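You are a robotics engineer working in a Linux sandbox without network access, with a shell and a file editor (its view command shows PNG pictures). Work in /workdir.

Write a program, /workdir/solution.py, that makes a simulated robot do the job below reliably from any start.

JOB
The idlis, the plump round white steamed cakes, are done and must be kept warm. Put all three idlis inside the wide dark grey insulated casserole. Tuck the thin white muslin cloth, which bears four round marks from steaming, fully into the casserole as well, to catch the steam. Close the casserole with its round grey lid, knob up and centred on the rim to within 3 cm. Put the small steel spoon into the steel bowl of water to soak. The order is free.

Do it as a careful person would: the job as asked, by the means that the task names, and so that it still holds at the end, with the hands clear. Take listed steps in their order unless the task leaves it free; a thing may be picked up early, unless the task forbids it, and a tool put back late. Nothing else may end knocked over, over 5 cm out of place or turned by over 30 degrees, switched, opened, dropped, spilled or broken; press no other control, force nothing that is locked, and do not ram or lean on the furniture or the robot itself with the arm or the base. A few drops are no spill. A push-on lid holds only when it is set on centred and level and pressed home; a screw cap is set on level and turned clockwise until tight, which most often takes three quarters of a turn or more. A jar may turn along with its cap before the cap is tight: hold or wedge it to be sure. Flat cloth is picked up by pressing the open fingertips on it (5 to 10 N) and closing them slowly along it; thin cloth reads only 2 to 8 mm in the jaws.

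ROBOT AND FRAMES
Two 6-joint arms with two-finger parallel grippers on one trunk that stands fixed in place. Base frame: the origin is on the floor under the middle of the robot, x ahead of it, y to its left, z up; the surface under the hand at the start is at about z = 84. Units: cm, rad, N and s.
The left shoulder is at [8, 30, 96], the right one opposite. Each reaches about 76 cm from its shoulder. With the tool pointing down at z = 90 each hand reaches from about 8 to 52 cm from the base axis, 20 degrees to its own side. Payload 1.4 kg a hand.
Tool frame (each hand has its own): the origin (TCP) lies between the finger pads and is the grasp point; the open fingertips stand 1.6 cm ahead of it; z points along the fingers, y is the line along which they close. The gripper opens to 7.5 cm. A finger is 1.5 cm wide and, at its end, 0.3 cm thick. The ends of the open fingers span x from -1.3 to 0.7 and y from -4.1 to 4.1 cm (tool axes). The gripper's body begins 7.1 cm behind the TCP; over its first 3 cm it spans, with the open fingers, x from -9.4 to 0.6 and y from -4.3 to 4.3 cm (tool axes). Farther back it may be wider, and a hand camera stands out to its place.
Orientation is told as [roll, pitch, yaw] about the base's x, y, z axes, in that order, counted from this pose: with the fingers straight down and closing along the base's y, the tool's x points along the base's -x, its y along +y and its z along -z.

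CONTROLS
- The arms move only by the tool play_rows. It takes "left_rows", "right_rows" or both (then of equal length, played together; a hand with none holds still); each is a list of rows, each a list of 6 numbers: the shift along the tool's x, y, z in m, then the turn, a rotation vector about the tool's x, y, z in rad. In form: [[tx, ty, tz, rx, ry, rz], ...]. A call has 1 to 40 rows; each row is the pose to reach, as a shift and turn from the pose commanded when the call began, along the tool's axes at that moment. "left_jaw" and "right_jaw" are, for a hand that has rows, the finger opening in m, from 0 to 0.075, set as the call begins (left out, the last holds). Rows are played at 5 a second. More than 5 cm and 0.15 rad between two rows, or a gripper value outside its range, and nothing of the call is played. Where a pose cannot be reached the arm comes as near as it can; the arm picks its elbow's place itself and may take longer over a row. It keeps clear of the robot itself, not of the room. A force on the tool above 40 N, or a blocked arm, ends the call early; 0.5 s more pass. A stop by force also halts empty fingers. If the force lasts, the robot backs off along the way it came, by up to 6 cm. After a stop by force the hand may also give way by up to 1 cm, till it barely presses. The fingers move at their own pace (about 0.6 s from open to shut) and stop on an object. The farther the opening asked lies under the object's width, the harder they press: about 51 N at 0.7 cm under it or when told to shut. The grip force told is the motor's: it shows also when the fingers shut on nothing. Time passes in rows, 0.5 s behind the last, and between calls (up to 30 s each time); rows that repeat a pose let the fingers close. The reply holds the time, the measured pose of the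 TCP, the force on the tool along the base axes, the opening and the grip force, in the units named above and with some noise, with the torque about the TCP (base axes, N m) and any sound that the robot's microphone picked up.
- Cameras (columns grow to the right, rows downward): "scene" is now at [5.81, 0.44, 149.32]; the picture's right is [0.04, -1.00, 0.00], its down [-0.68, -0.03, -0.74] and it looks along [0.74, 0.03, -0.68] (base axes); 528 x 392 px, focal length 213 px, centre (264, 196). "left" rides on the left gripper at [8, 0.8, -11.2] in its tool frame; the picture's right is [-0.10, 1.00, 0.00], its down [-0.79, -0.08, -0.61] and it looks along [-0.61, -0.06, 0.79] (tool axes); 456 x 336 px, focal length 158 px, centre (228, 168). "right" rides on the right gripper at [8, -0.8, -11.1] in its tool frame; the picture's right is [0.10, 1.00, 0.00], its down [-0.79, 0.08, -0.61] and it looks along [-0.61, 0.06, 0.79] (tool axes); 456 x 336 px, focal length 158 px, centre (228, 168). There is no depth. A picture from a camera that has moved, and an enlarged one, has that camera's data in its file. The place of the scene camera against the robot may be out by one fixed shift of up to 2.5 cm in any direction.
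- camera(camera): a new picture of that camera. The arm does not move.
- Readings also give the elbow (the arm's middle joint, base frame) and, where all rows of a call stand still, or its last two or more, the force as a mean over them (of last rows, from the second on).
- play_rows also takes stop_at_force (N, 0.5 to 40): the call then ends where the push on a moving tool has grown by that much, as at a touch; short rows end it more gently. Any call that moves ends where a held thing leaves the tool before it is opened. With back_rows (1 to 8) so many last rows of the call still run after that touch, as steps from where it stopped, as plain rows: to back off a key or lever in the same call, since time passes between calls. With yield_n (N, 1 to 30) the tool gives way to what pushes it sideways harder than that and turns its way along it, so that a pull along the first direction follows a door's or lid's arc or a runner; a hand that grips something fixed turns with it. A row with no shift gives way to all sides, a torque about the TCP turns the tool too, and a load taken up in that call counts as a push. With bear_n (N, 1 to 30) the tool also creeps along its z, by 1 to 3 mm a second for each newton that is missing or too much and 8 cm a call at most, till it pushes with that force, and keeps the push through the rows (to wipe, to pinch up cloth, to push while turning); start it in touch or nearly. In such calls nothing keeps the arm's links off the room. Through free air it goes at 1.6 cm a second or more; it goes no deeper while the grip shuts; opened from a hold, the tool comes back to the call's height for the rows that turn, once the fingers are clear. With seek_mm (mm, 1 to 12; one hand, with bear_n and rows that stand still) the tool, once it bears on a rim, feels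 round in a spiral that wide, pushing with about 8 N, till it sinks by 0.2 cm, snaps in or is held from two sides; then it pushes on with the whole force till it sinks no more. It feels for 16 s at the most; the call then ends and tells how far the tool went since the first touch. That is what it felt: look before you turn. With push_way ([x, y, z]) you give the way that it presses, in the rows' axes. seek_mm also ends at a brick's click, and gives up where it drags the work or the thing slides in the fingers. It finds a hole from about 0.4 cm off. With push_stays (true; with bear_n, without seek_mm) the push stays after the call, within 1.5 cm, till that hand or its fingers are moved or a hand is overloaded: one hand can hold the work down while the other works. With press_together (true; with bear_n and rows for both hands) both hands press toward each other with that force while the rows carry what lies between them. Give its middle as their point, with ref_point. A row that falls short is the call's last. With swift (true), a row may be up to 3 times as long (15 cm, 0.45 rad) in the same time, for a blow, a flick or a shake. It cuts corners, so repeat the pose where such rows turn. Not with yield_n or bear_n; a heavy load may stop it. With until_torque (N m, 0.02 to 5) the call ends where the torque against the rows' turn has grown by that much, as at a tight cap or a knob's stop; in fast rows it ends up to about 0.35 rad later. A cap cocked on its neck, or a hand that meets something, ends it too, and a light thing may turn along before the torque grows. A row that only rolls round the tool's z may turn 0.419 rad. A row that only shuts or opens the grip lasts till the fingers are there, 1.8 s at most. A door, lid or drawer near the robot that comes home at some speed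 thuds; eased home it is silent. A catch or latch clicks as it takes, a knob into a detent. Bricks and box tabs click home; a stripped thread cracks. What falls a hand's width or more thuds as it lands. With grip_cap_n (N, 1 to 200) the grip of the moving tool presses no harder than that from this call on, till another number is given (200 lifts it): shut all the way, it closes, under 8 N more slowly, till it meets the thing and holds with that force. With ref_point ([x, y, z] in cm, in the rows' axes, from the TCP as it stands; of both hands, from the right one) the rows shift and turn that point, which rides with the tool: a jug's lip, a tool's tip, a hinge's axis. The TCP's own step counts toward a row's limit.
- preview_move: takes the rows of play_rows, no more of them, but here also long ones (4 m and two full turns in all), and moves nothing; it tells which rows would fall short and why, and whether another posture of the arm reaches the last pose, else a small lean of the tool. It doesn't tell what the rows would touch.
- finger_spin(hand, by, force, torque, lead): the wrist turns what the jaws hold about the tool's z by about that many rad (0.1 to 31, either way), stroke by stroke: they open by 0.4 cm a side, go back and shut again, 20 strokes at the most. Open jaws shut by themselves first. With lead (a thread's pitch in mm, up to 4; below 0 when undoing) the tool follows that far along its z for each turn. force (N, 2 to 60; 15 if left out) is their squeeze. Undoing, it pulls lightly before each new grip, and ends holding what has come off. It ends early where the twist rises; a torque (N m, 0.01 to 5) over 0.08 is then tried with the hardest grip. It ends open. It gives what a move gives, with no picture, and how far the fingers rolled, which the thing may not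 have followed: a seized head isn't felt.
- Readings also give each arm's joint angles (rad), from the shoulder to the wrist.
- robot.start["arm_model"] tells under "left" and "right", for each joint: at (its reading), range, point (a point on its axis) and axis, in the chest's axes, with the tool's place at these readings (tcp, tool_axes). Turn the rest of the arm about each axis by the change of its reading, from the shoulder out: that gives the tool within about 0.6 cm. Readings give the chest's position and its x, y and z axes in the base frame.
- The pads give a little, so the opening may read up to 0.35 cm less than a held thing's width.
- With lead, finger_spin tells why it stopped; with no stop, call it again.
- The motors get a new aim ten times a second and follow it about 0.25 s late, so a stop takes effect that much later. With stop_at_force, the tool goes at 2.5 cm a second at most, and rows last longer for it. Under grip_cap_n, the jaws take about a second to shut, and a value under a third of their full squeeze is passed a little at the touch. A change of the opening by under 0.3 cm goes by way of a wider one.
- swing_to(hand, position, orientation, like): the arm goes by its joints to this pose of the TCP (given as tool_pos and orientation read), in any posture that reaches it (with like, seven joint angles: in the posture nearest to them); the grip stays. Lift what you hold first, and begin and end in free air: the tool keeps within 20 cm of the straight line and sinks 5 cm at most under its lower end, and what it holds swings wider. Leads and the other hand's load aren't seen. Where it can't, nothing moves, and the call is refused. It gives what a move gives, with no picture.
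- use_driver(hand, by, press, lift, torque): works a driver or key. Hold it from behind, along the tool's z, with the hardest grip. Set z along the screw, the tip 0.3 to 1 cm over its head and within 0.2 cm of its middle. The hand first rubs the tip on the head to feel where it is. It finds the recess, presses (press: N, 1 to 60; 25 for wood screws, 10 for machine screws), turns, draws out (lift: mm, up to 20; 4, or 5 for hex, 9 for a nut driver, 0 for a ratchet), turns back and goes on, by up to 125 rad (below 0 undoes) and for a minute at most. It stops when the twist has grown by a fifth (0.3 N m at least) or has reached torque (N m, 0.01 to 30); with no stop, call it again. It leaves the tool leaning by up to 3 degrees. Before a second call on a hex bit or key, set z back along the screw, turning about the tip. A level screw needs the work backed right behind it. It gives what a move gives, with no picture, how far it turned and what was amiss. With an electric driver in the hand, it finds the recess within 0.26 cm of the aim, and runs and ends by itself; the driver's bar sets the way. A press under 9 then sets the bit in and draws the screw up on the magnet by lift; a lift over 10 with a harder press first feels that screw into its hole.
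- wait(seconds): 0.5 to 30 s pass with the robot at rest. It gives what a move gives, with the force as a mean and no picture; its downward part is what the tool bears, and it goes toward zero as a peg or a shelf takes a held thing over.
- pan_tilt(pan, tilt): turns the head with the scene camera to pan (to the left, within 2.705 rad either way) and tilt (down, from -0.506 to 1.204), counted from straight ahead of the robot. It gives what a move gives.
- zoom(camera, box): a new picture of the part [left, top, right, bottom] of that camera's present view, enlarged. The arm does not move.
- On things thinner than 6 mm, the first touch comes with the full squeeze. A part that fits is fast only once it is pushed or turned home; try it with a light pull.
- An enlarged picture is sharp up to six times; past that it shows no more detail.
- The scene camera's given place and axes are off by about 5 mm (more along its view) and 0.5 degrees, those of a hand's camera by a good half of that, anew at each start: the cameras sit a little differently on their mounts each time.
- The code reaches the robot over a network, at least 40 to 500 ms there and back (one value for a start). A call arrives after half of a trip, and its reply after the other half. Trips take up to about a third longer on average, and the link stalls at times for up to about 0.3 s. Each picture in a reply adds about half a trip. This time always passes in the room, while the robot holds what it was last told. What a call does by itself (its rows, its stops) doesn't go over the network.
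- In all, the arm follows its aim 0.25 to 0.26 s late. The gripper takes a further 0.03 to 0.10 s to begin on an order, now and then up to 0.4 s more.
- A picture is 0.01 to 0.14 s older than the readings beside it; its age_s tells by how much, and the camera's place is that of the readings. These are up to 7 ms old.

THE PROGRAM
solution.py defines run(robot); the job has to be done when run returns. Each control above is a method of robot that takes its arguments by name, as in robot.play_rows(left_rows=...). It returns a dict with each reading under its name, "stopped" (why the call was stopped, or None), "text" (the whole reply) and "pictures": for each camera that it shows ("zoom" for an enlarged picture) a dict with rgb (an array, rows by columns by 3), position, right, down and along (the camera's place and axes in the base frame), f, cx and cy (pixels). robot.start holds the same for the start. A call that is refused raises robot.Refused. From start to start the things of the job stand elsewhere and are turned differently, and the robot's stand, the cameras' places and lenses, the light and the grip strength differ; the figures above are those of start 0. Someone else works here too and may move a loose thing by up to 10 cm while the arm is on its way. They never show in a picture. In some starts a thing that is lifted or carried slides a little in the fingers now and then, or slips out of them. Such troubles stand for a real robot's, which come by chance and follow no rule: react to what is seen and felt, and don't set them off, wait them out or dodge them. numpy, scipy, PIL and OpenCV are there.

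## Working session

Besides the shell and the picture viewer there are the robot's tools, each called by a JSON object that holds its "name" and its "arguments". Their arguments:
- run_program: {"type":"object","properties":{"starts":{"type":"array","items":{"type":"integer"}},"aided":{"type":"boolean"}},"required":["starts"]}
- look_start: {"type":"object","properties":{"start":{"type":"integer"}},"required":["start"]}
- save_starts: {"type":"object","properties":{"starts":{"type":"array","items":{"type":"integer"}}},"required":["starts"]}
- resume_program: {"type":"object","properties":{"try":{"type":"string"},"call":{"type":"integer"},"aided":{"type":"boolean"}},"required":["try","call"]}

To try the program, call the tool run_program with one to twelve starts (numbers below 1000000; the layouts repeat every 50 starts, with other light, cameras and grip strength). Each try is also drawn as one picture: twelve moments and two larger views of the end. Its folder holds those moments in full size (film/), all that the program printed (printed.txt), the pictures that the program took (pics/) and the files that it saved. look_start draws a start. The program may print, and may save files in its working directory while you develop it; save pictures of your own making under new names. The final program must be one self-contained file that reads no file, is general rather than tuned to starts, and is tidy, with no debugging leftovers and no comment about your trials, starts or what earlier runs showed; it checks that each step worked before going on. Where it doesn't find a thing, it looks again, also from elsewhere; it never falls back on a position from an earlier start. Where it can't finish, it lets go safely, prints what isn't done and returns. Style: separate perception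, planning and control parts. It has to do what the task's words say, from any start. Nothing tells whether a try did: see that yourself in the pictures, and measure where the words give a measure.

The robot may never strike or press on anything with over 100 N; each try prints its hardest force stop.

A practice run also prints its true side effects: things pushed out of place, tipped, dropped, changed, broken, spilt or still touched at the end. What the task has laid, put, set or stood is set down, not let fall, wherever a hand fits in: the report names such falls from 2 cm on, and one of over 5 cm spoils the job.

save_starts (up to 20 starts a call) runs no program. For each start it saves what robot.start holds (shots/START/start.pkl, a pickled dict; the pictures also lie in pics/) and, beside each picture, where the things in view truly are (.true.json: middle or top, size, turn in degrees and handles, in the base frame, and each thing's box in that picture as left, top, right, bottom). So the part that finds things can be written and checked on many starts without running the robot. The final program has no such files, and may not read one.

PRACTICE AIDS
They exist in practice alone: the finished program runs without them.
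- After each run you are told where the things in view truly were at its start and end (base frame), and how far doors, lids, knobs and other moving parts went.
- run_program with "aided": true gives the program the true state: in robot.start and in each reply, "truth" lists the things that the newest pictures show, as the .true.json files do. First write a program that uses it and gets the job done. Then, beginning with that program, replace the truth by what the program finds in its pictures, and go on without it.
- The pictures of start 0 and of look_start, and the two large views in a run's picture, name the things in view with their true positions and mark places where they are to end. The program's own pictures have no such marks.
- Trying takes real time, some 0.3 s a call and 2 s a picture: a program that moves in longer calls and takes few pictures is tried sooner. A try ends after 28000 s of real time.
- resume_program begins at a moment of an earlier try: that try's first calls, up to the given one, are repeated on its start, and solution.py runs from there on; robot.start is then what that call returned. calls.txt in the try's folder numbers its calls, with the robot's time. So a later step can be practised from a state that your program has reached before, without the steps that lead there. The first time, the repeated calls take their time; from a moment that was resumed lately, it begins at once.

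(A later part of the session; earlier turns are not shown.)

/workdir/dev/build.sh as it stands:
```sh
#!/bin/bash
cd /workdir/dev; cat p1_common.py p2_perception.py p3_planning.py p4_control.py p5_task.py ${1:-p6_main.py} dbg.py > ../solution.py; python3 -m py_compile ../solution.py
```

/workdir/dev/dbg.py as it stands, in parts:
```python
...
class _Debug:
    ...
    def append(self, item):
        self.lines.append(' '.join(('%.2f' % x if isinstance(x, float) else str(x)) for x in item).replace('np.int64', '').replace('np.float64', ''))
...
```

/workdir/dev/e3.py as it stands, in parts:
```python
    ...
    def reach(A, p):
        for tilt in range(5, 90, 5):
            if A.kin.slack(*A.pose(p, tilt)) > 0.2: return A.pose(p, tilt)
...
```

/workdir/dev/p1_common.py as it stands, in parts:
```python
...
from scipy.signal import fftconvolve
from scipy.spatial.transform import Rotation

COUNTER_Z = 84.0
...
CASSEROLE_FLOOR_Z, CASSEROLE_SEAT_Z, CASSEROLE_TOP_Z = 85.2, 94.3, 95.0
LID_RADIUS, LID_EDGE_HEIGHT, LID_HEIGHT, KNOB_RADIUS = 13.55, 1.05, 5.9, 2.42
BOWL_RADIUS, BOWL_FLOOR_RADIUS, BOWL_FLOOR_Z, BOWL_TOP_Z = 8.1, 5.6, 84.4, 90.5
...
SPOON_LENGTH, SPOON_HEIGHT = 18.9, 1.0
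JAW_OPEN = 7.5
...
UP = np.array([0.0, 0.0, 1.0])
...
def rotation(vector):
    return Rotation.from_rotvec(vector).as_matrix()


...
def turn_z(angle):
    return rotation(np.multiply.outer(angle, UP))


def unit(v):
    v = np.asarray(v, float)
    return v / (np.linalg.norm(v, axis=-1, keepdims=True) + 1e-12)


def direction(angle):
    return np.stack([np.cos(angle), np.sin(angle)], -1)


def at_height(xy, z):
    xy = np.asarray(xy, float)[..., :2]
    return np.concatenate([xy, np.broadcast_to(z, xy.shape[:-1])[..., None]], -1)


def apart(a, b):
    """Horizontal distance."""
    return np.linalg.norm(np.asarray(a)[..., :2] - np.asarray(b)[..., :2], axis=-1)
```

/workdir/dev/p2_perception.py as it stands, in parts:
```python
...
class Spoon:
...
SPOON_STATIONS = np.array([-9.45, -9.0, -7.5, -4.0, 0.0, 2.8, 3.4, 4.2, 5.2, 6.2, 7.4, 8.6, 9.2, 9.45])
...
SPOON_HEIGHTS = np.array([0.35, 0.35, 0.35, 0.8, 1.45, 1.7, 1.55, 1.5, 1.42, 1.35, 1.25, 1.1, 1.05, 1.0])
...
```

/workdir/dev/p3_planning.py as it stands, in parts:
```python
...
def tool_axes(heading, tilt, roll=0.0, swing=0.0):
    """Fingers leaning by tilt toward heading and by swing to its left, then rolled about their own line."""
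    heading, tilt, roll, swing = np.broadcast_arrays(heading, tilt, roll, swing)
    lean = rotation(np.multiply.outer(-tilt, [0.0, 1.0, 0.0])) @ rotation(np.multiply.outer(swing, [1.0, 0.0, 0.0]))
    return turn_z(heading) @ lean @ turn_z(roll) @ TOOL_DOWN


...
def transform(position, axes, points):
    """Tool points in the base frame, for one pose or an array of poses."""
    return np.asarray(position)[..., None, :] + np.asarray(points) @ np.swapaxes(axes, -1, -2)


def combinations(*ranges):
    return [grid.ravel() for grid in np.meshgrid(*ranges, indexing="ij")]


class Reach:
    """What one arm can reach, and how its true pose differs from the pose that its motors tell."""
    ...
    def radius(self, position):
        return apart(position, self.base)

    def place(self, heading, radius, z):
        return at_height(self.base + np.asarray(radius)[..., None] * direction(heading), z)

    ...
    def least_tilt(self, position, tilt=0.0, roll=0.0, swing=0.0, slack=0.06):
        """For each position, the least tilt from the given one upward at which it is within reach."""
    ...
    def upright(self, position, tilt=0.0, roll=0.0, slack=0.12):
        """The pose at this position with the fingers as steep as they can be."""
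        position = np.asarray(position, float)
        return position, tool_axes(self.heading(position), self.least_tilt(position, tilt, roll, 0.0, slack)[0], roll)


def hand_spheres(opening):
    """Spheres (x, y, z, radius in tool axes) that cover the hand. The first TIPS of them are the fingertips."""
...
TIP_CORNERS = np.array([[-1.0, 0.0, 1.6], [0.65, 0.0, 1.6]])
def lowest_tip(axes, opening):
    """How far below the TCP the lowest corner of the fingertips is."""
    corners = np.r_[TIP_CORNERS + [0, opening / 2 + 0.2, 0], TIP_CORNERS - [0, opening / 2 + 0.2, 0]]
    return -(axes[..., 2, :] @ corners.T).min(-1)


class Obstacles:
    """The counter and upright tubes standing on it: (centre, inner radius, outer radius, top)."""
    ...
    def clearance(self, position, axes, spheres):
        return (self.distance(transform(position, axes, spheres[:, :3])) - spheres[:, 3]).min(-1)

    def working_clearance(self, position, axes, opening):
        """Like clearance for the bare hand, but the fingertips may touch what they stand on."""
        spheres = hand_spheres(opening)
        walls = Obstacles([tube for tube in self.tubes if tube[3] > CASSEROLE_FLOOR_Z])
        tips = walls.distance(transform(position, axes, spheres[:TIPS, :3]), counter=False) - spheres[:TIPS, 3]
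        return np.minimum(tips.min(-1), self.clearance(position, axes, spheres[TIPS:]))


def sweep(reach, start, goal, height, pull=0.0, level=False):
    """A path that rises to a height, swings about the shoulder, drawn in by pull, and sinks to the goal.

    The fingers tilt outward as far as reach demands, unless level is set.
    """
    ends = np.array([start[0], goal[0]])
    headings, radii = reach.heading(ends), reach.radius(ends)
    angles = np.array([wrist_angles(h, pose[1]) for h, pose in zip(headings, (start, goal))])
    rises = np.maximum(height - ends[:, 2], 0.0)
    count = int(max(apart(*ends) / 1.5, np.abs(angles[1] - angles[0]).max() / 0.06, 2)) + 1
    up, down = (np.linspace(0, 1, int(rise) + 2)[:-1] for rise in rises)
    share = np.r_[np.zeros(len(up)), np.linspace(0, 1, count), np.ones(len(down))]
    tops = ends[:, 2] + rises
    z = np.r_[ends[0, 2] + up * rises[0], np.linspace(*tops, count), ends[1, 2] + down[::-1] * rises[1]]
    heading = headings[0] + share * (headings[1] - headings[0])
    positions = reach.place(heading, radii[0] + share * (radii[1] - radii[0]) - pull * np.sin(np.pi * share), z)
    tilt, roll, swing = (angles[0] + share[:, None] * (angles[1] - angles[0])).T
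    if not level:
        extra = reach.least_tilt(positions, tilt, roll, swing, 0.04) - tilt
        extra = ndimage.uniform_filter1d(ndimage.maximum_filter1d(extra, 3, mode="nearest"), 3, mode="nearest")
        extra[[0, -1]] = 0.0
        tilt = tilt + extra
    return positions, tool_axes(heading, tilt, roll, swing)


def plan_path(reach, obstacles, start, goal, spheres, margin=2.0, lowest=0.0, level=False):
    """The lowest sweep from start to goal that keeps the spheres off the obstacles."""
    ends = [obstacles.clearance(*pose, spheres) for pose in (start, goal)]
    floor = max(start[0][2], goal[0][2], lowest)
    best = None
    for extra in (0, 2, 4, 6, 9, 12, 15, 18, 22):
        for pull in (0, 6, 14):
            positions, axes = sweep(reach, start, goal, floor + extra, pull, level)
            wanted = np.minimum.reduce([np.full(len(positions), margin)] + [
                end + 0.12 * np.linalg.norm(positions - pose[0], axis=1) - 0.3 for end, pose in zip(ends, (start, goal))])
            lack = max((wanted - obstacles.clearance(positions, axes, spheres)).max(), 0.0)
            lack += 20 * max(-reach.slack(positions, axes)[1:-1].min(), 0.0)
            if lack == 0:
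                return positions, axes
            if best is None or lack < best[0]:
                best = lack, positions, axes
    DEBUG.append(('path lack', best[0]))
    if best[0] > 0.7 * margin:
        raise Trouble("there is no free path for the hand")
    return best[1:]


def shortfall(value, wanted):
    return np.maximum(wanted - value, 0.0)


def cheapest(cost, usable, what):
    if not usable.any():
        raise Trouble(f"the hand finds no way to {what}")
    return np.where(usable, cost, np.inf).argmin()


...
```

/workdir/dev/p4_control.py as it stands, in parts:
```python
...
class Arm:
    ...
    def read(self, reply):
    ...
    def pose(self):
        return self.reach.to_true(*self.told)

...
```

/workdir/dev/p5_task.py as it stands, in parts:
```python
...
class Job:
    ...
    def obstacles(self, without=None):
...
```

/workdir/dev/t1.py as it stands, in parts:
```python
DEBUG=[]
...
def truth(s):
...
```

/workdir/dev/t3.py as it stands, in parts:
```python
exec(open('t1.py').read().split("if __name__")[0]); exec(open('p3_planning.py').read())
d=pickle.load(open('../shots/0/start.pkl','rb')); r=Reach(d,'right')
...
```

View /workdir/pics/m.png

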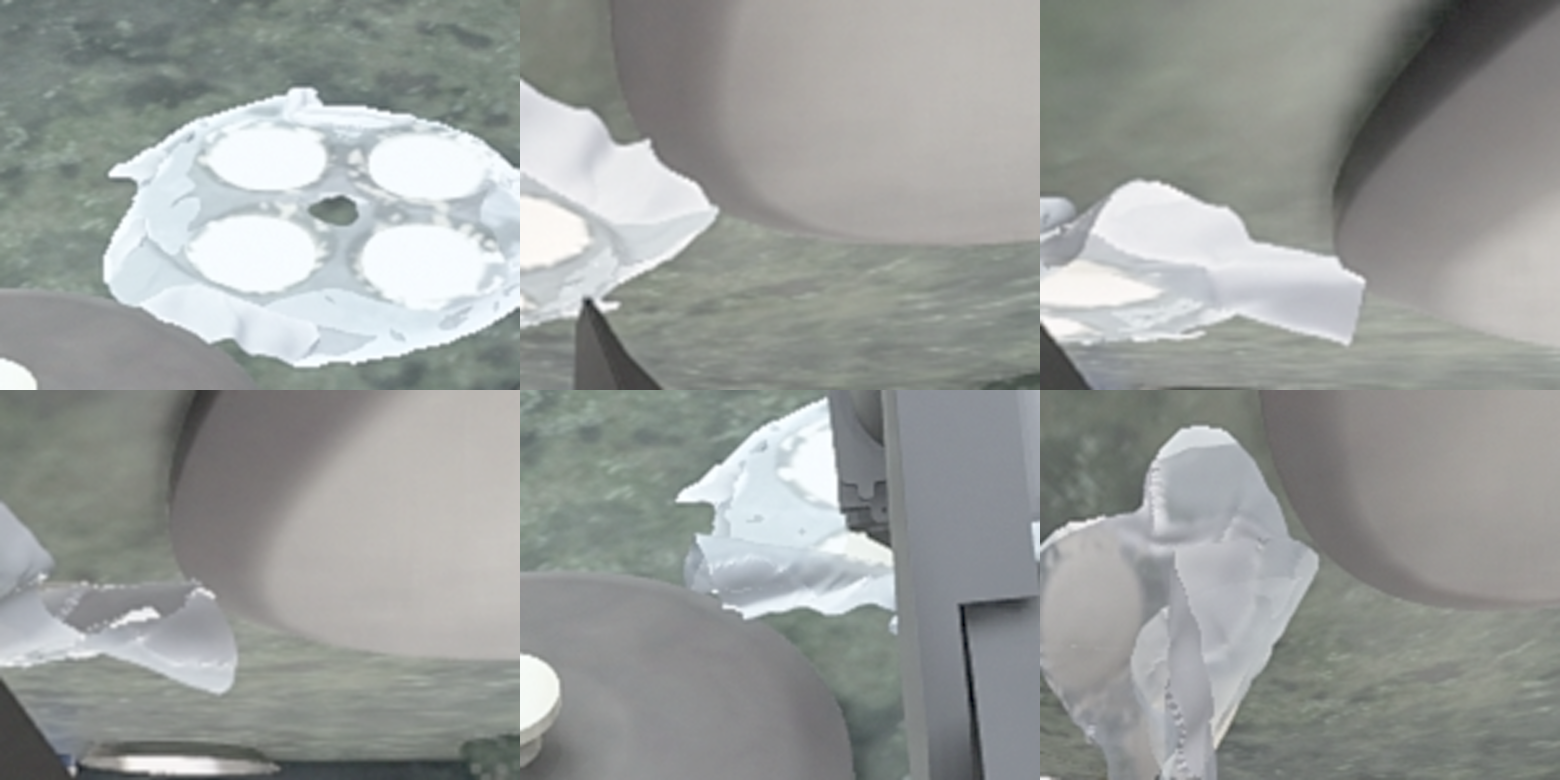

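```bash
cd /workdir/dev && cp p5_task.py old_p5.py && python3 - <<'EOF'
s=open('p3_planning.py').read()

# direct lines
s=s.replace("count = int(max(apart(*ends) / 1.5, np.abs(angles[1] - angles[0]).max() / 0.06, 2)) + 1",
            "count = int(max(np.linalg.norm(ends[1] - ends[0]) / 1.5, np.abs(angles[1] - angles[0]).max() / 0.06, 2)) + 1")
s=s.replace('''def sweep(reach, start, goal, height, pull=0.0, level=False):
    """A path that rises to a height, swings about the shoulder, drawn in by pull, and sinks to the goal.

    The fingers tilt outward as far as reach demands, unless level is set.
    """''','''def sweep(reach, start, goal, height=0.0, pull=0.0):
    """A path that rises to a height, swings about the shoulder, drawn in by pull, and sinks to the goal.

    On the way the fingers tilt outward as far as reach demands.
    """''')
s=s.replace('''    if not level:
        extra = reach.least_tilt(positions, tilt, roll, swing, 0.04) - tilt
        extra = ndimage.uniform_filter1d(ndimage.maximum_filter1d(extra, 3, mode="nearest"), 3, mode="nearest")
        extra[[0, -1]] = 0.0
        tilt = tilt + extra
    return positions, tool_axes(heading, tilt, roll, swing)''','''    extra = reach.least_tilt(positions, tilt, roll, swing, 0.04) - tilt
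    extra = ndimage.uniform_filter1d(ndimage.maximum_filter1d(extra, 3, mode="nearest"), 3, mode="nearest")
    extra[[0, -1]] = 0.0
    return positions, tool_axes(heading, tilt + extra, roll, swing)''')
s=s.replace("margin=2.0, lowest=0.0, level=False):","margin=2.0, lowest=0.0):")
s=s.replace("floor + extra, pull, level)","floor + extra, pull)")
s=s.replace('''    for extra in (0, 2, 4, 6, 9, 12, 15, 18, 22):
        for pull in (0, 6, 14):''','''    for pull in (0, 6, 14):
        for extra in (0, 2, 4, 6, 8, 10, 12, 15, 18, 22):''')
s+='''

CLOTH_OPENING = 6.0


def depth_within(patch, points):
    """How far inside the outline of a patch of points each of the given points lies."""
    faces = ConvexHull(patch).equations
    return -(np.asarray(points)[..., :2] @ faces[:, :2].T + faces[:, 2]).max(-1)


def pinch_depth(cloth, position, axes):
    """How far inside the cloth's outline both open fingertips come down."""
    tips = TIP_CORNERS[1] + np.outer([-0.5, 0.5], [0.0, CLOTH_OPENING, 0.0])
    return depth_within(cloth, transform(position, axes, tips)).min(-1)


def plan_cloth_pinch(reach, obstacles, cloth):
    """A pose with both fingertips on the cloth, as near its middle and as steep as reach allows."""
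    spots = cloth[::max(len(cloth) // 250, 1)]
    index, turn, tilt = combinations(np.arange(len(spots)), np.radians([-75, -50, -30, -15, 0, 15, 30, 50, 75]),
                                     np.radians(np.arange(0, 48, 4)))
    spots = spots[index]
    axes = tool_axes(reach.heading(spots) + turn, tilt)
    positions = at_height(spots, COUNTER_Z + 0.1) - axes @ TIP_CORNERS[1]
    slack = np.minimum(reach.slack(positions, axes), reach.slack(positions + 2 * UP, axes))
    spots, axes, positions, slack, tilt, turn = (v[slack > 0.02] for v in (spots, axes, positions, slack, tilt, turn))
    inside = pinch_depth(cloth, positions, axes)
    room = np.minimum.reduce([obstacles.working_clearance(positions + rise * UP, axes, CLOTH_OPENING) for rise in (0, 4)])
    cost = (0.25 * apart(spots, cloth.mean(0)) + shortfall(inside, 3.0) ** 2 + 4 * tilt ** 2 + 0.3 * np.abs(turn)
            + 6 * shortfall(slack, 0.15) + 1.5 * shortfall(room, 1.5) ** 2)
    best = cheapest(cost, (room > 0.3) & (inside > -0.5), "pinch the cloth")
    DEBUG.append(('cloth pinch', spots[best], 'from middle', apart(spots[best], cloth.mean(0)), 'inside', inside[best], 'tilt', np.degrees(tilt[best]), np.degrees(turn[best]), 'slack', slack[best], 'room', room[best]))
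    return positions[best], axes[best]


def within_reach(reach, position, steepest=1.05):
    """The upright pose at a position, or as little nearer to the shoulder as it takes to reach one."""
    heading, radii = reach.heading(position), reach.radius(position) - np.arange(0.0, 30.0)
    positions = reach.place(heading, radii, position[2])
    return reach.upright(positions[np.argmax(reach.slack(positions, tool_axes(heading, steepest)) > 0.1)], 0.3, slack=0.1)


def plan_cloth_lift(reach, cloth, pinch, lid):
    """Poses that lift the cloth clear. An edge that lies at the lid may be caught under it and is pulled upward."""
    height = min(CASSEROLE_TOP_Z + apart(cloth, pinch).max() + 1.0, 116.0)
    spot = pinch[:2]
    if lid is not None and apart(cloth, lid).min() < LID_RADIUS + 3.0:
        spot = lid + LID_RADIUS * unit(cloth[apart(cloth, lid) < LID_RADIUS + 3.0].mean(0) - lid)
    taut = max(apart(spot, pinch), 6.0)
    way = [at_height(0.6 * pinch[:2] + 0.4 * spot, COUNTER_Z + 0.6 * taut + 2), at_height(spot, COUNTER_Z + taut + 1),
           at_height(spot, COUNTER_Z + taut + 6), at_height(spot, height)]
    return [within_reach(reach, position) for position in way]


KNOB_GRIP = np.array([-0.3, 0.0, 0.1])
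KNOB_GRIP_HEIGHT = LID_HEIGHT - 0.35


def knob_pose(centre, foot_z, axes):
    """The pose with these axes that has the knob of a level lid between the pads."""
    return at_height(centre, foot_z + KNOB_GRIP_HEIGHT) - axes @ KNOB_GRIP, axes


def plan_knob_grasp(reach, obstacles, lid, foot_z, casserole):
    """A grasp on the knob whose tilt also serves to carry the lid over the rim and set it on level."""
    turn, tilt = combinations(np.radians(np.arange(-45, 46, 15)), np.radians(np.arange(10, 68, 2)))
    positions, axes = knob_pose(lid, foot_z, tool_axes(reach.heading(lid) + turn, tilt))
    seated, seated_axes = knob_pose(casserole, CASSEROLE_SEAT_Z, tool_axes(reach.heading(casserole) + turn, tilt))
    slack = np.minimum.reduce([reach.slack(positions, axes), reach.slack(positions + 3 * UP, axes),
                               reach.slack(seated, seated_axes), reach.slack(seated + 4 * UP, seated_axes)])
    carried = reach.slack(at_height(positions, seated[:, 2] + 3), axes)
    room = obstacles.working_clearance(positions, axes, JAW_OPEN)
    cost = tilt + 0.3 * np.abs(turn) + 10 * shortfall(slack, 0.15) + 1.5 * shortfall(carried, 0.05) + shortfall(room, 1.0)
    best = cheapest(cost, (slack > 0.01) & (room > 0.0), "grasp the lid")
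    DEBUG.append(('knob grasp tilt', np.degrees(tilt[best]), np.degrees(turn[best]), 'slack', slack[best], 'carried', carried[best], 'room', room[best]))
    return positions[best], axes[best]


def lid_spheres(position, axes, lid, foot_z):
    """Spheres in tool axes along the edge of a lid that is grasped at this pose."""
    edge = at_height(lid + (LID_RADIUS - 0.5) * direction(np.linspace(0, 2 * np.pi, 48, endpoint=False)), foot_z + 0.5)
    return np.c_[(edge - position) @ axes, np.full(48, 0.5)]


SPOON_OPENING, SPOON_RELEASE = 3.2, 2.4


def spoon_points():
    """Points along the spoon's underside in its own axes: toward the head, across, up from the counter."""
    handle = [[s, 0.0, np.interp(s, SPOON_STATIONS, SPOON_HEIGHTS) - 0.2] for s in np.arange(-9.4, 3.5, 0.8)]
    return np.array(handle + [[6.3, 0.0, 0.0], [8.0, 0.0, 0.3], [9.45, 0.0, 0.9]] + [
        [s, side * half, 1.1] for s, half in ((4.6, 1.7), (6.2, 1.95), (8.0, 1.5)) for side in (-1, 1)])


def spoon_grasps(spoon, station, heading, lean, bank):
    """Poses that close on the handle at a station, leaning along the spoon and banked about it."""
    axes = tool_axes(heading, 0.0, 0.0, bank) @ rotation(np.multiply.outer(-lean, [0.0, 1.0, 0.0]))
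    handle = at_height(spoon.centre + np.multiply.outer(station, direction(spoon.heading)),
                       COUNTER_Z + np.interp(station, SPOON_STATIONS, SPOON_HEIGHTS) - 0.1)
    z = COUNTER_Z + 0.1 + lowest_tip(axes, SPOON_OPENING)
    depth = (handle[..., 2] - z + 0.25 * axes[..., 2, 0]) / axes[..., 2, 2]
    return handle + 0.25 * axes[..., 0] - depth[..., None] * axes[..., 2], axes


def in_spoon_axes(spoon, position, axes):
    frame = turn_z(spoon.heading)
    return (position - at_height(spoon.centre, COUNTER_Z)) @ frame, frame.T @ axes


def spoon_rests(bowl):
    """Poses of the spoon with its head at the bowl's floor and its handle over the rim, and what each costs."""
    heading, slope, bank = combinations(np.radians(np.arange(0, 360, 10)), np.radians([30, 33, 36, 40]),
                                        np.radians(np.arange(-70, 71, 10)))
    axes = (turn_z(heading) @ rotation(np.multiply.outer(slope, [0.0, 1.0, 0.0]))
            @ rotation(np.multiply.outer(bank, [1.0, 0.0, 0.0])))
    tip = axes @ [SPOON_LENGTH / 2, 0.0, 0.9]
    lowest = (axes[:, 2] @ spoon_points().T).min(1)
    origins = at_height(bowl + (BOWL_FLOOR_RADIUS - 1.2) * direction(heading) - tip[:, :2], BOWL_FLOOR_Z + 0.3 - lowest)
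    return origins, axes, 0.6 * bank ** 2 + 4 * (slope - slope.min())


def spoon_setdowns(reach, obstacles, rests, grip):
    """The best pose to lay the spoon in the bowl for a grip given in spoon axes, and its cost."""
    origins, frames, cost = rests
    positions, axes = origins + frames @ grip[0], frames @ grip[1]
    slack = reach.slack(positions, axes)
    keep = slack > 0.02
    if not keep.any():
        return None, np.inf
    positions, axes, cost, slack = (v[keep] for v in (positions, axes, cost, slack))
    spheres = hand_spheres(SPOON_RELEASE)
    room = np.minimum(obstacles.clearance(positions, axes, spheres), obstacles.clearance(positions - 2 * axes[..., 2], axes, spheres))
    raised = reach.slack(positions + 6 * UP - 3 * axes[..., 2], axes)
    cost = cost + 8 * shortfall(slack, 0.15) + 3 * shortfall(raised, 0.05) + 1.5 * shortfall(room, 1.4) ** 2
    cost = np.where(room > 0.2, cost, np.inf)
    best = cost.argmin()
    spoon_setdowns.info = (np.flatnonzero(keep)[best], slack[best], room[best], raised[best])
    return (positions[best], axes[best]), cost[best]


def plan_spoon_grasp(reach, obstacles, spoon, bowl):
    """Station, heading, lean and bank of a grasp from which the spoon can also be laid in the bowl."""
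    station, flip, lean, bank = combinations([-3.0, -1.5, 0.0], [0.0, np.pi], np.radians(np.arange(-40, 41, 10)),
                                             np.radians(np.arange(-24, 25, 6)))
    heading = spoon.heading + flip
    positions, axes = spoon_grasps(spoon, station, heading, lean, bank)
    slack = np.minimum(reach.slack(positions, axes), reach.slack(positions + 3 * UP, axes))
    room = obstacles.working_clearance(positions, axes, SPOON_OPENING)
    cost = 0.6 * lean ** 2 + (10 - station) * bank ** 2 + 6 * shortfall(slack, 0.15) + 1.5 * shortfall(room, 1.5) ** 2
    cost[(slack < 0.01) | (room < 0.3)] = np.inf
    rests, total = spoon_rests(bowl), np.full(len(cost), np.inf)
    for i in np.argsort(cost):
        if cost[i] < total.min():
            total[i] = cost[i] + spoon_setdowns(reach, obstacles, rests, in_spoon_axes(spoon, positions[i], axes[i]))[1]
    best = cheapest(total, np.isfinite(total), "carry the spoon to the bowl")
    spoon_setdowns(reach, obstacles, rests, in_spoon_axes(spoon, positions[best], axes[best]))
    k = spoon_setdowns.info[0]
    DEBUG.append(('spoon grasp st', station[best], 'lean', np.degrees(lean[best]).round(), 'bank', np.degrees(bank[best]).round(), 'slack', slack[best], 'room', room[best], 'cost', cost[best], total[best], '| rest slope', [30, 33, 36, 40][k // 15 % 4], 'bank', -70 + 10 * (k % 15), np.round(spoon_setdowns.info[1:], 2)))
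    return station[best], heading[best], lean[best], bank[best]
'''
open('p3_planning.py','w').write(s)
s=open('p1_common.py').read()
s=s.replace("from scipy.spatial.transform","from scipy.spatial import ConvexHull\nfrom scipy.spatial.transform")
open('p1_common.py','w').write(s)
EOF
cat t1.py | head -30; cat t3.py
```

```text
DEBUG=[]
for f in ('p1_common','p2_perception'): exec(open(f+'.py').read())
import pickle,time,json,sys
np.set_printoptions(suppress=True,precision=2,linewidth=200)
def truth(s):
    T={'idli':[]}
    for c in ('scene','left','right'):
        for t in json.load(open(f'../shots/{s}/pics/000_{c}.true.json'))['things']:
            if 'centre' not in t: continue
            if t['name']=='idli':
                if c=='scene': T['idli'].append(np.array(t['centre']))
            else: T[t['name']]=np.array(t['centre']); T[t['name']+'_yaw']=t.get('yaw')
    return T
if __name__=='__main__':
  for s in (0,2,3,4,5,11,17,18):
    log=pickle.load(open(f'../runs/007_start{s}/log.pkl','rb')); T=truth(s)
    zs=[View(o['pictures']['zoom']) for n,kw,o in log[1:] if n=='zoom' and kw['camera']=='scene']
    t0=time.time()
    M=CounterMap(); M.add(zs[0]); M.add(zs[1]); v=M.locate(zs[2],1.5,0.015)
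    print(s,'head2',M.debug,v.position-zs[2].position,np.degrees(rotvec(v.axes@zs[2].axes.T)),round(time.time()-t0,1)); zs[2]=v
    DEBUG.clear()
    e=lambda a,b: None if a is None else (a-b[:2]).round(2)
    c=find_casserole(zs[1],[52,-25],25); b=find_bowl(zs[0],[66,20],28); k=find_knob(zs[2],[55,-55],25); I=find_idlis(zs[1],[50,-5],35); sp=find_spoon(zs[0],[50,28],25)
    print('  cas',e(c,T['insulated casserole']),'bowl',e(b,T['water bowl']),'knob',e(k,T['casserole lid']),'idli',[e(i.centre,min(T['idli'],key=lambda p:apart(p,i.centre))).tolist() for i in I],'spoon',e(sp.centre,T['spoon']),round((np.degrees(sp.heading)-T['spoon_yaw']+180)%360-180),round(time.time()-t0,1))
    print('  ',' '.join(str(x) for d in DEBUG for x in d))
exec(open('t1.py').read().split("if __name__")[0]); exec(open('p3_planning.py').read())
d=pickle.load(open('../shots/0/start.pkl','rb')); r=Reach(d,'right')
A=tool_axes(0.3,0.4,1.0,0.2); print(wrist_angles(0.3,A),A[:,2])
for z in (85.5,100):
  print([ (t,max([x for x in range(15,80) if r.slack(np.array([6.+x,-30,z]),tool_axes(0.,np.radians(t)))>0])) for t in (0,20,40,60)])
```

```bash
cd /workdir/dev && cat > t5.py <<'EOF'
exec(open('t1.py').read().split("if __name__")[0]); exec(open('p3_planning.py').read())
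fmt=lambda d:' '.join(('%.2f' % x if isinstance(x, float) else str(x)) for x in d)
for s in range(0,50):
    d=pickle.load(open(f'../shots/{s}/start.pkl','rb')); T=truth(s); r=Reach(d,'left')
    if 'spoon' not in T or 'water bowl' not in T: print(s,'missing'); continue
    bowl=T['water bowl'][:2]; sp=Spoon(T['spoon'][:2],np.radians(T['spoon_yaw']))
    ob=Obstacles([(bowl,5.8,8.1,86.5),(bowl,7.1,8.2,90.5)])
    t0=time.time(); DEBUG.clear()
    try: plan_spoon_grasp(r,ob,sp,bowl); print(s,'r %.0f %.0f yaw %.0f'%(r.radius(sp.centre),r.radius(bowl),T['spoon_yaw']),fmt(DEBUG[-1][1:]),round(time.time()-t0,1))
    except Trouble as e: print(s,'r %.0f %.0f'%(r.radius(sp.centre),r.radius(bowl)),e,round(time.time()-t0,1))
EOF
python3 t5.py
```

```text
0 r 41 63 yaw -30 0.00 lean 30.00 bank 6.00 slack 0.71 room 2.40 cost 0.27 0.86 | rest slope 33 bank 30 [ 0.22  1.21 -0.  ] 1.2
1 r 40 68 yaw -82 0.00 lean 20.00 bank 0.00 slack 0.22 room 2.53 cost 0.07 0.28 | rest slope 30 bank -30 [0.16 1.23 0.19] 1.0
2 r 46 70 yaw -61 -3.00 lean -20.00 bank 6.00 slack 0.17 room 1.86 cost 0.22 1.38 | rest slope 40 bank -50 [0.19 1.34 0.07] 1.3
3 r 44 68 yaw 123 0.00 lean 30.00 bank 0.00 slack 0.71 room 2.45 cost 0.16 0.28 | rest slope 30 bank -20 [0.16 1.23 0.21] 0.5
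4 r 41 67 yaw -53 -1.50 lean 30.00 bank 6.00 slack 0.76 room 2.40 cost 0.29 1.13 | rest slope 36 bank 40 [0.17 1.13 0.04] 1.1
5 r 35 56 yaw -118 0.00 lean 10.00 bank 0.00 slack 0.60 room 2.52 cost 0.02 0.02 | rest slope 30 bank 0 [0.35 2.39 0.13] 0.4
6 r 46 67 yaw -73 -1.50 lean 10.00 bank -6.00 slack 0.21 room 2.47 cost 0.14 0.56 | rest slope 33 bank 30 [0.21 1.23 0.17] 1.5
7 r 42 70 yaw 165 0.00 lean 30.00 bank 0.00 slack 0.80 room 2.45 cost 0.16 0.45 | rest slope 33 bank -20 [0.15 1.47 0.25] 1.1
8 r 38 65 yaw -162 0.00 lean 20.00 bank 0.00 slack 0.81 room 2.53 cost 0.07 0.15 | rest slope 30 bank -20 [0.2  1.88 0.13] 0.6
9 r 43 67 yaw -166 0.00 lean 30.00 bank 0.00 slack 0.89 room 2.45 cost 0.16 0.22 | rest slope 30 bank -10 [0.15 1.24 0.22] 0.5
10 r 38 64 yaw 101 0.00 lean 20.00 bank 0.00 slack 0.69 room 2.53 cost 0.07 0.10 | rest slope 30 bank 10 [0.15 1.8  0.1 ] 0.3
11 r 41 65 yaw -64 0.00 lean 10.00 bank 0.00 slack 0.12 room 2.52 cost 0.21 0.37 | rest slope 30 bank -30 [0.21 1.45 0.1 ] 1.2
12 r 44 68 yaw -72 0.00 lean 20.00 bank 0.00 slack 0.16 room 2.53 cost 0.07 0.28 | rest slope 30 bank 30 [0.16 1.23 0.19] 1.0
13 r 48 75 yaw 62 -3.00 lean -20.00 bank -6.00 slack 0.13 room 1.86 cost 0.36 2.00 | rest slope 40 bank 70 [0.2  1.22 0.29] 1.1
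14 r 47 70 yaw -170 0.00 lean 30.00 bank -6.00 slack 1.00 room 2.40 cost 0.27 0.54 | rest slope 30 bank 20 [0.16 1.04 0.26] 0.7
15 r 41 67 yaw 90 0.00 lean 30.00 bank 0.00 slack 0.48 room 2.45 cost 0.16 0.20 | rest slope 30 bank 0 [0.16 1.25 0.22] 1.1
16 r 54 64 yaw -175 0.00 lean 30.00 bank 0.00 slack 0.64 room 2.45 cost 0.16 0.20 | rest slope 30 bank 0 [0.5  1.25 0.54] 0.3
17 r 42 65 yaw -143 0.00 lean 20.00 bank 0.00 slack 0.79 room 2.53 cost 0.07 0.15 | rest slope 30 bank -20 [0.17 1.88 0.13] 0.5
18 r 41 77 yaw 94 -3.00 lean -10.00 bank 6.00 slack 0.31 room 2.21 cost 0.16 2.10 | rest slope 40 bank -70 [0.18 0.92 0.29] 1.6
19 r 46 65 yaw 70 -1.50 lean 0.00 bank -6.00 slack 0.16 room 2.35 cost 0.13 0.56 | rest slope 33 bank 30 [0.23 1.2  0.09] 1.0
20 r 36 69 yaw 101 0.00 lean 30.00 bank 0.00 slack 0.56 room 2.45 cost 0.16 0.45 | rest slope 33 bank -20 [0.17 1.47 0.24] 1.5
21 missing
22 r 40 65 yaw 45 -1.50 lean 30.00 bank 0.00 slack 0.83 room 2.45 cost 0.16 1.08 | rest slope 36 bank 40 [ 0.15  1.46 -0.02] 1.4
23 r 35 66 yaw 86 0.00 lean 20.00 bank 0.00 slack 0.49 room 2.53 cost 0.07 0.16 | rest slope 30 bank -20 [0.15 1.88 0.13] 0.7
24 r 36 60 yaw -74 0.00 lean 0.00 bank -6.00 slack 0.17 room 2.35 cost 0.11 0.18 | rest slope 30 bank 20 [0.23 1.43 0.06] 1.0
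25 r 40 64 yaw 19 -1.50 lean 30.00 bank 0.00 slack 0.63 room 2.45 cost 0.16 0.88 | rest slope 36 bank -40 [0.25 1.46 0.08] 1.2
26 r 38 63 yaw -147 0.00 lean 20.00 bank 0.00 slack 0.84 room 2.53 cost 0.07 0.07 | rest slope 30 bank 0 [0.16 1.79 0.1 ] 0.5
27 r 50 69 yaw -35 -3.00 lean 30.00 bank 6.00 slack 0.82 room 2.40 cost 0.31 1.47 | rest slope 40 bank 50 [0.22 1.34 0.11] 1.4
28 r 38 63 yaw -136 0.00 lean 20.00 bank 0.00 slack 0.77 room 2.53 cost 0.07 0.07 | rest slope 30 bank 0 [0.19 1.79 0.12] 0.4
29 r 40 64 yaw -62 -1.50 lean 30.00 bank 0.00 slack 0.82 room 2.45 cost 0.16 0.88 | rest slope 36 bank -40 [0.17 1.46 0.09] 1.5
30 r 46 73 yaw -13 -3.00 lean 40.00 bank 6.00 slack 0.57 room 2.21 cost 0.43 1.83 | rest slope 40 bank 60 [0.15 1.34 0.09] 1.2
31 r 33 59 yaw -75 0.00 lean 10.00 bank 0.00 slack 0.23 room 2.52 cost 0.02 0.04 | rest slope 30 bank -10 [0.21 2.29 0.05] 0.3
32 r 42 57 yaw -97 0.00 lean 10.00 bank 0.00 slack 0.40 room 2.52 cost 0.02 0.02 | rest slope 30 bank 0 [0.29 2.39 0.11] 0.4
33 r 36 57 yaw -126 0.00 lean 10.00 bank 0.00 slack 0.57 room 2.52 cost 0.02 0.02 | rest slope 30 bank 0 [0.29 2.39 0.09] 0.5
34 r 36 62 yaw -82 0.00 lean 20.00 bank 0.00 slack 0.36 room 2.53 cost 0.07 0.07 | rest slope 30 bank 0 [0.2  1.79 0.11] 0.4
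35 r 46 69 yaw -158 0.00 lean 30.00 bank 0.00 slack 1.01 room 2.45 cost 0.16 0.45 | rest slope 33 bank -20 [0.2  1.47 0.3 ] 0.7
36 r 43 62 yaw 112 0.00 lean 20.00 bank 0.00 slack 0.49 room 2.53 cost 0.07 0.07 | rest slope 30 bank 0 [0.15 1.79 0.05] 0.7
37 r 40 72 yaw 113 -3.00 lean 20.00 bank -6.00 slack 0.32 room 2.48 cost 0.22 1.27 | rest slope 40 bank 40 [0.17 1.2  0.3 ] 2.7
38 r 40 65 yaw 96 0.00 lean 20.00 bank 0.00 slack 0.45 room 2.53 cost 0.07 0.15 | rest slope 30 bank -20 [0.21 1.88 0.14] 0.9
39 r 50 69 yaw -160 0.00 lean 30.00 bank 0.00 slack 0.91 room 2.45 cost 0.16 0.40 | rest slope 30 bank 20 [0.13 1.23 0.22] 0.6
40 r 44 76 yaw -18 -3.00 lean 40.00 bank 6.00 slack 0.51 room 2.21 cost 0.43 2.32 | rest slope 40 bank 70 [0.13 1.09 0.14] 1.0
41 r 35 65 yaw 12 -1.50 lean 30.00 bank 0.00 slack 0.44 room 2.45 cost 0.16 1.10 | rest slope 36 bank 40 [ 0.18  1.46 -0.02] 1.4
42 r 44 61 yaw 163 0.00 lean 20.00 bank 0.00 slack 0.77 room 2.53 cost 0.07 0.07 | rest slope 30 bank 0 [0.29 1.79 0.19] 0.3
43 missing
44 r 46 66 yaw 52 -1.50 lean 30.00 bank 6.00 slack 0.64 room 2.40 cost 0.29 1.11 | rest slope 36 bank 40 [0.29 1.13 0.12] 0.9
45 r 52 67 yaw 19 -1.50 lean 30.00 bank -6.00 slack 0.99 room 2.40 cost 0.29 1.20 | rest slope 36 bank -40 [0.18 1.13 0.02] 0.6
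46 r 50 68 yaw 94 0.00 lean 30.00 bank 6.00 slack 0.29 room 2.40 cost 0.27 0.29 | rest slope 30 bank -10 [0.15 1.44 0.23] 0.4
47 r 40 63 yaw 85 0.00 lean 20.00 bank 0.00 slack 0.56 room 2.53 cost 0.07 0.09 | rest slope 30 bank -10 [0.19 1.8  0.11] 0.4
48 r 44 67 yaw 34 -1.50 lean 30.00 bank 6.00 slack 0.69 room 2.40 cost 0.29 1.16 | rest slope 36 bank 40 [0.16 1.13 0.03] 0.9
49 r 43 62 yaw -143 0.00 lean 20.00 bank 0.00 slack 0.78 room 2.53 cost 0.07 0.07 | rest slope 30 bank 0 [0.2  1.79 0.12] 0.2
```

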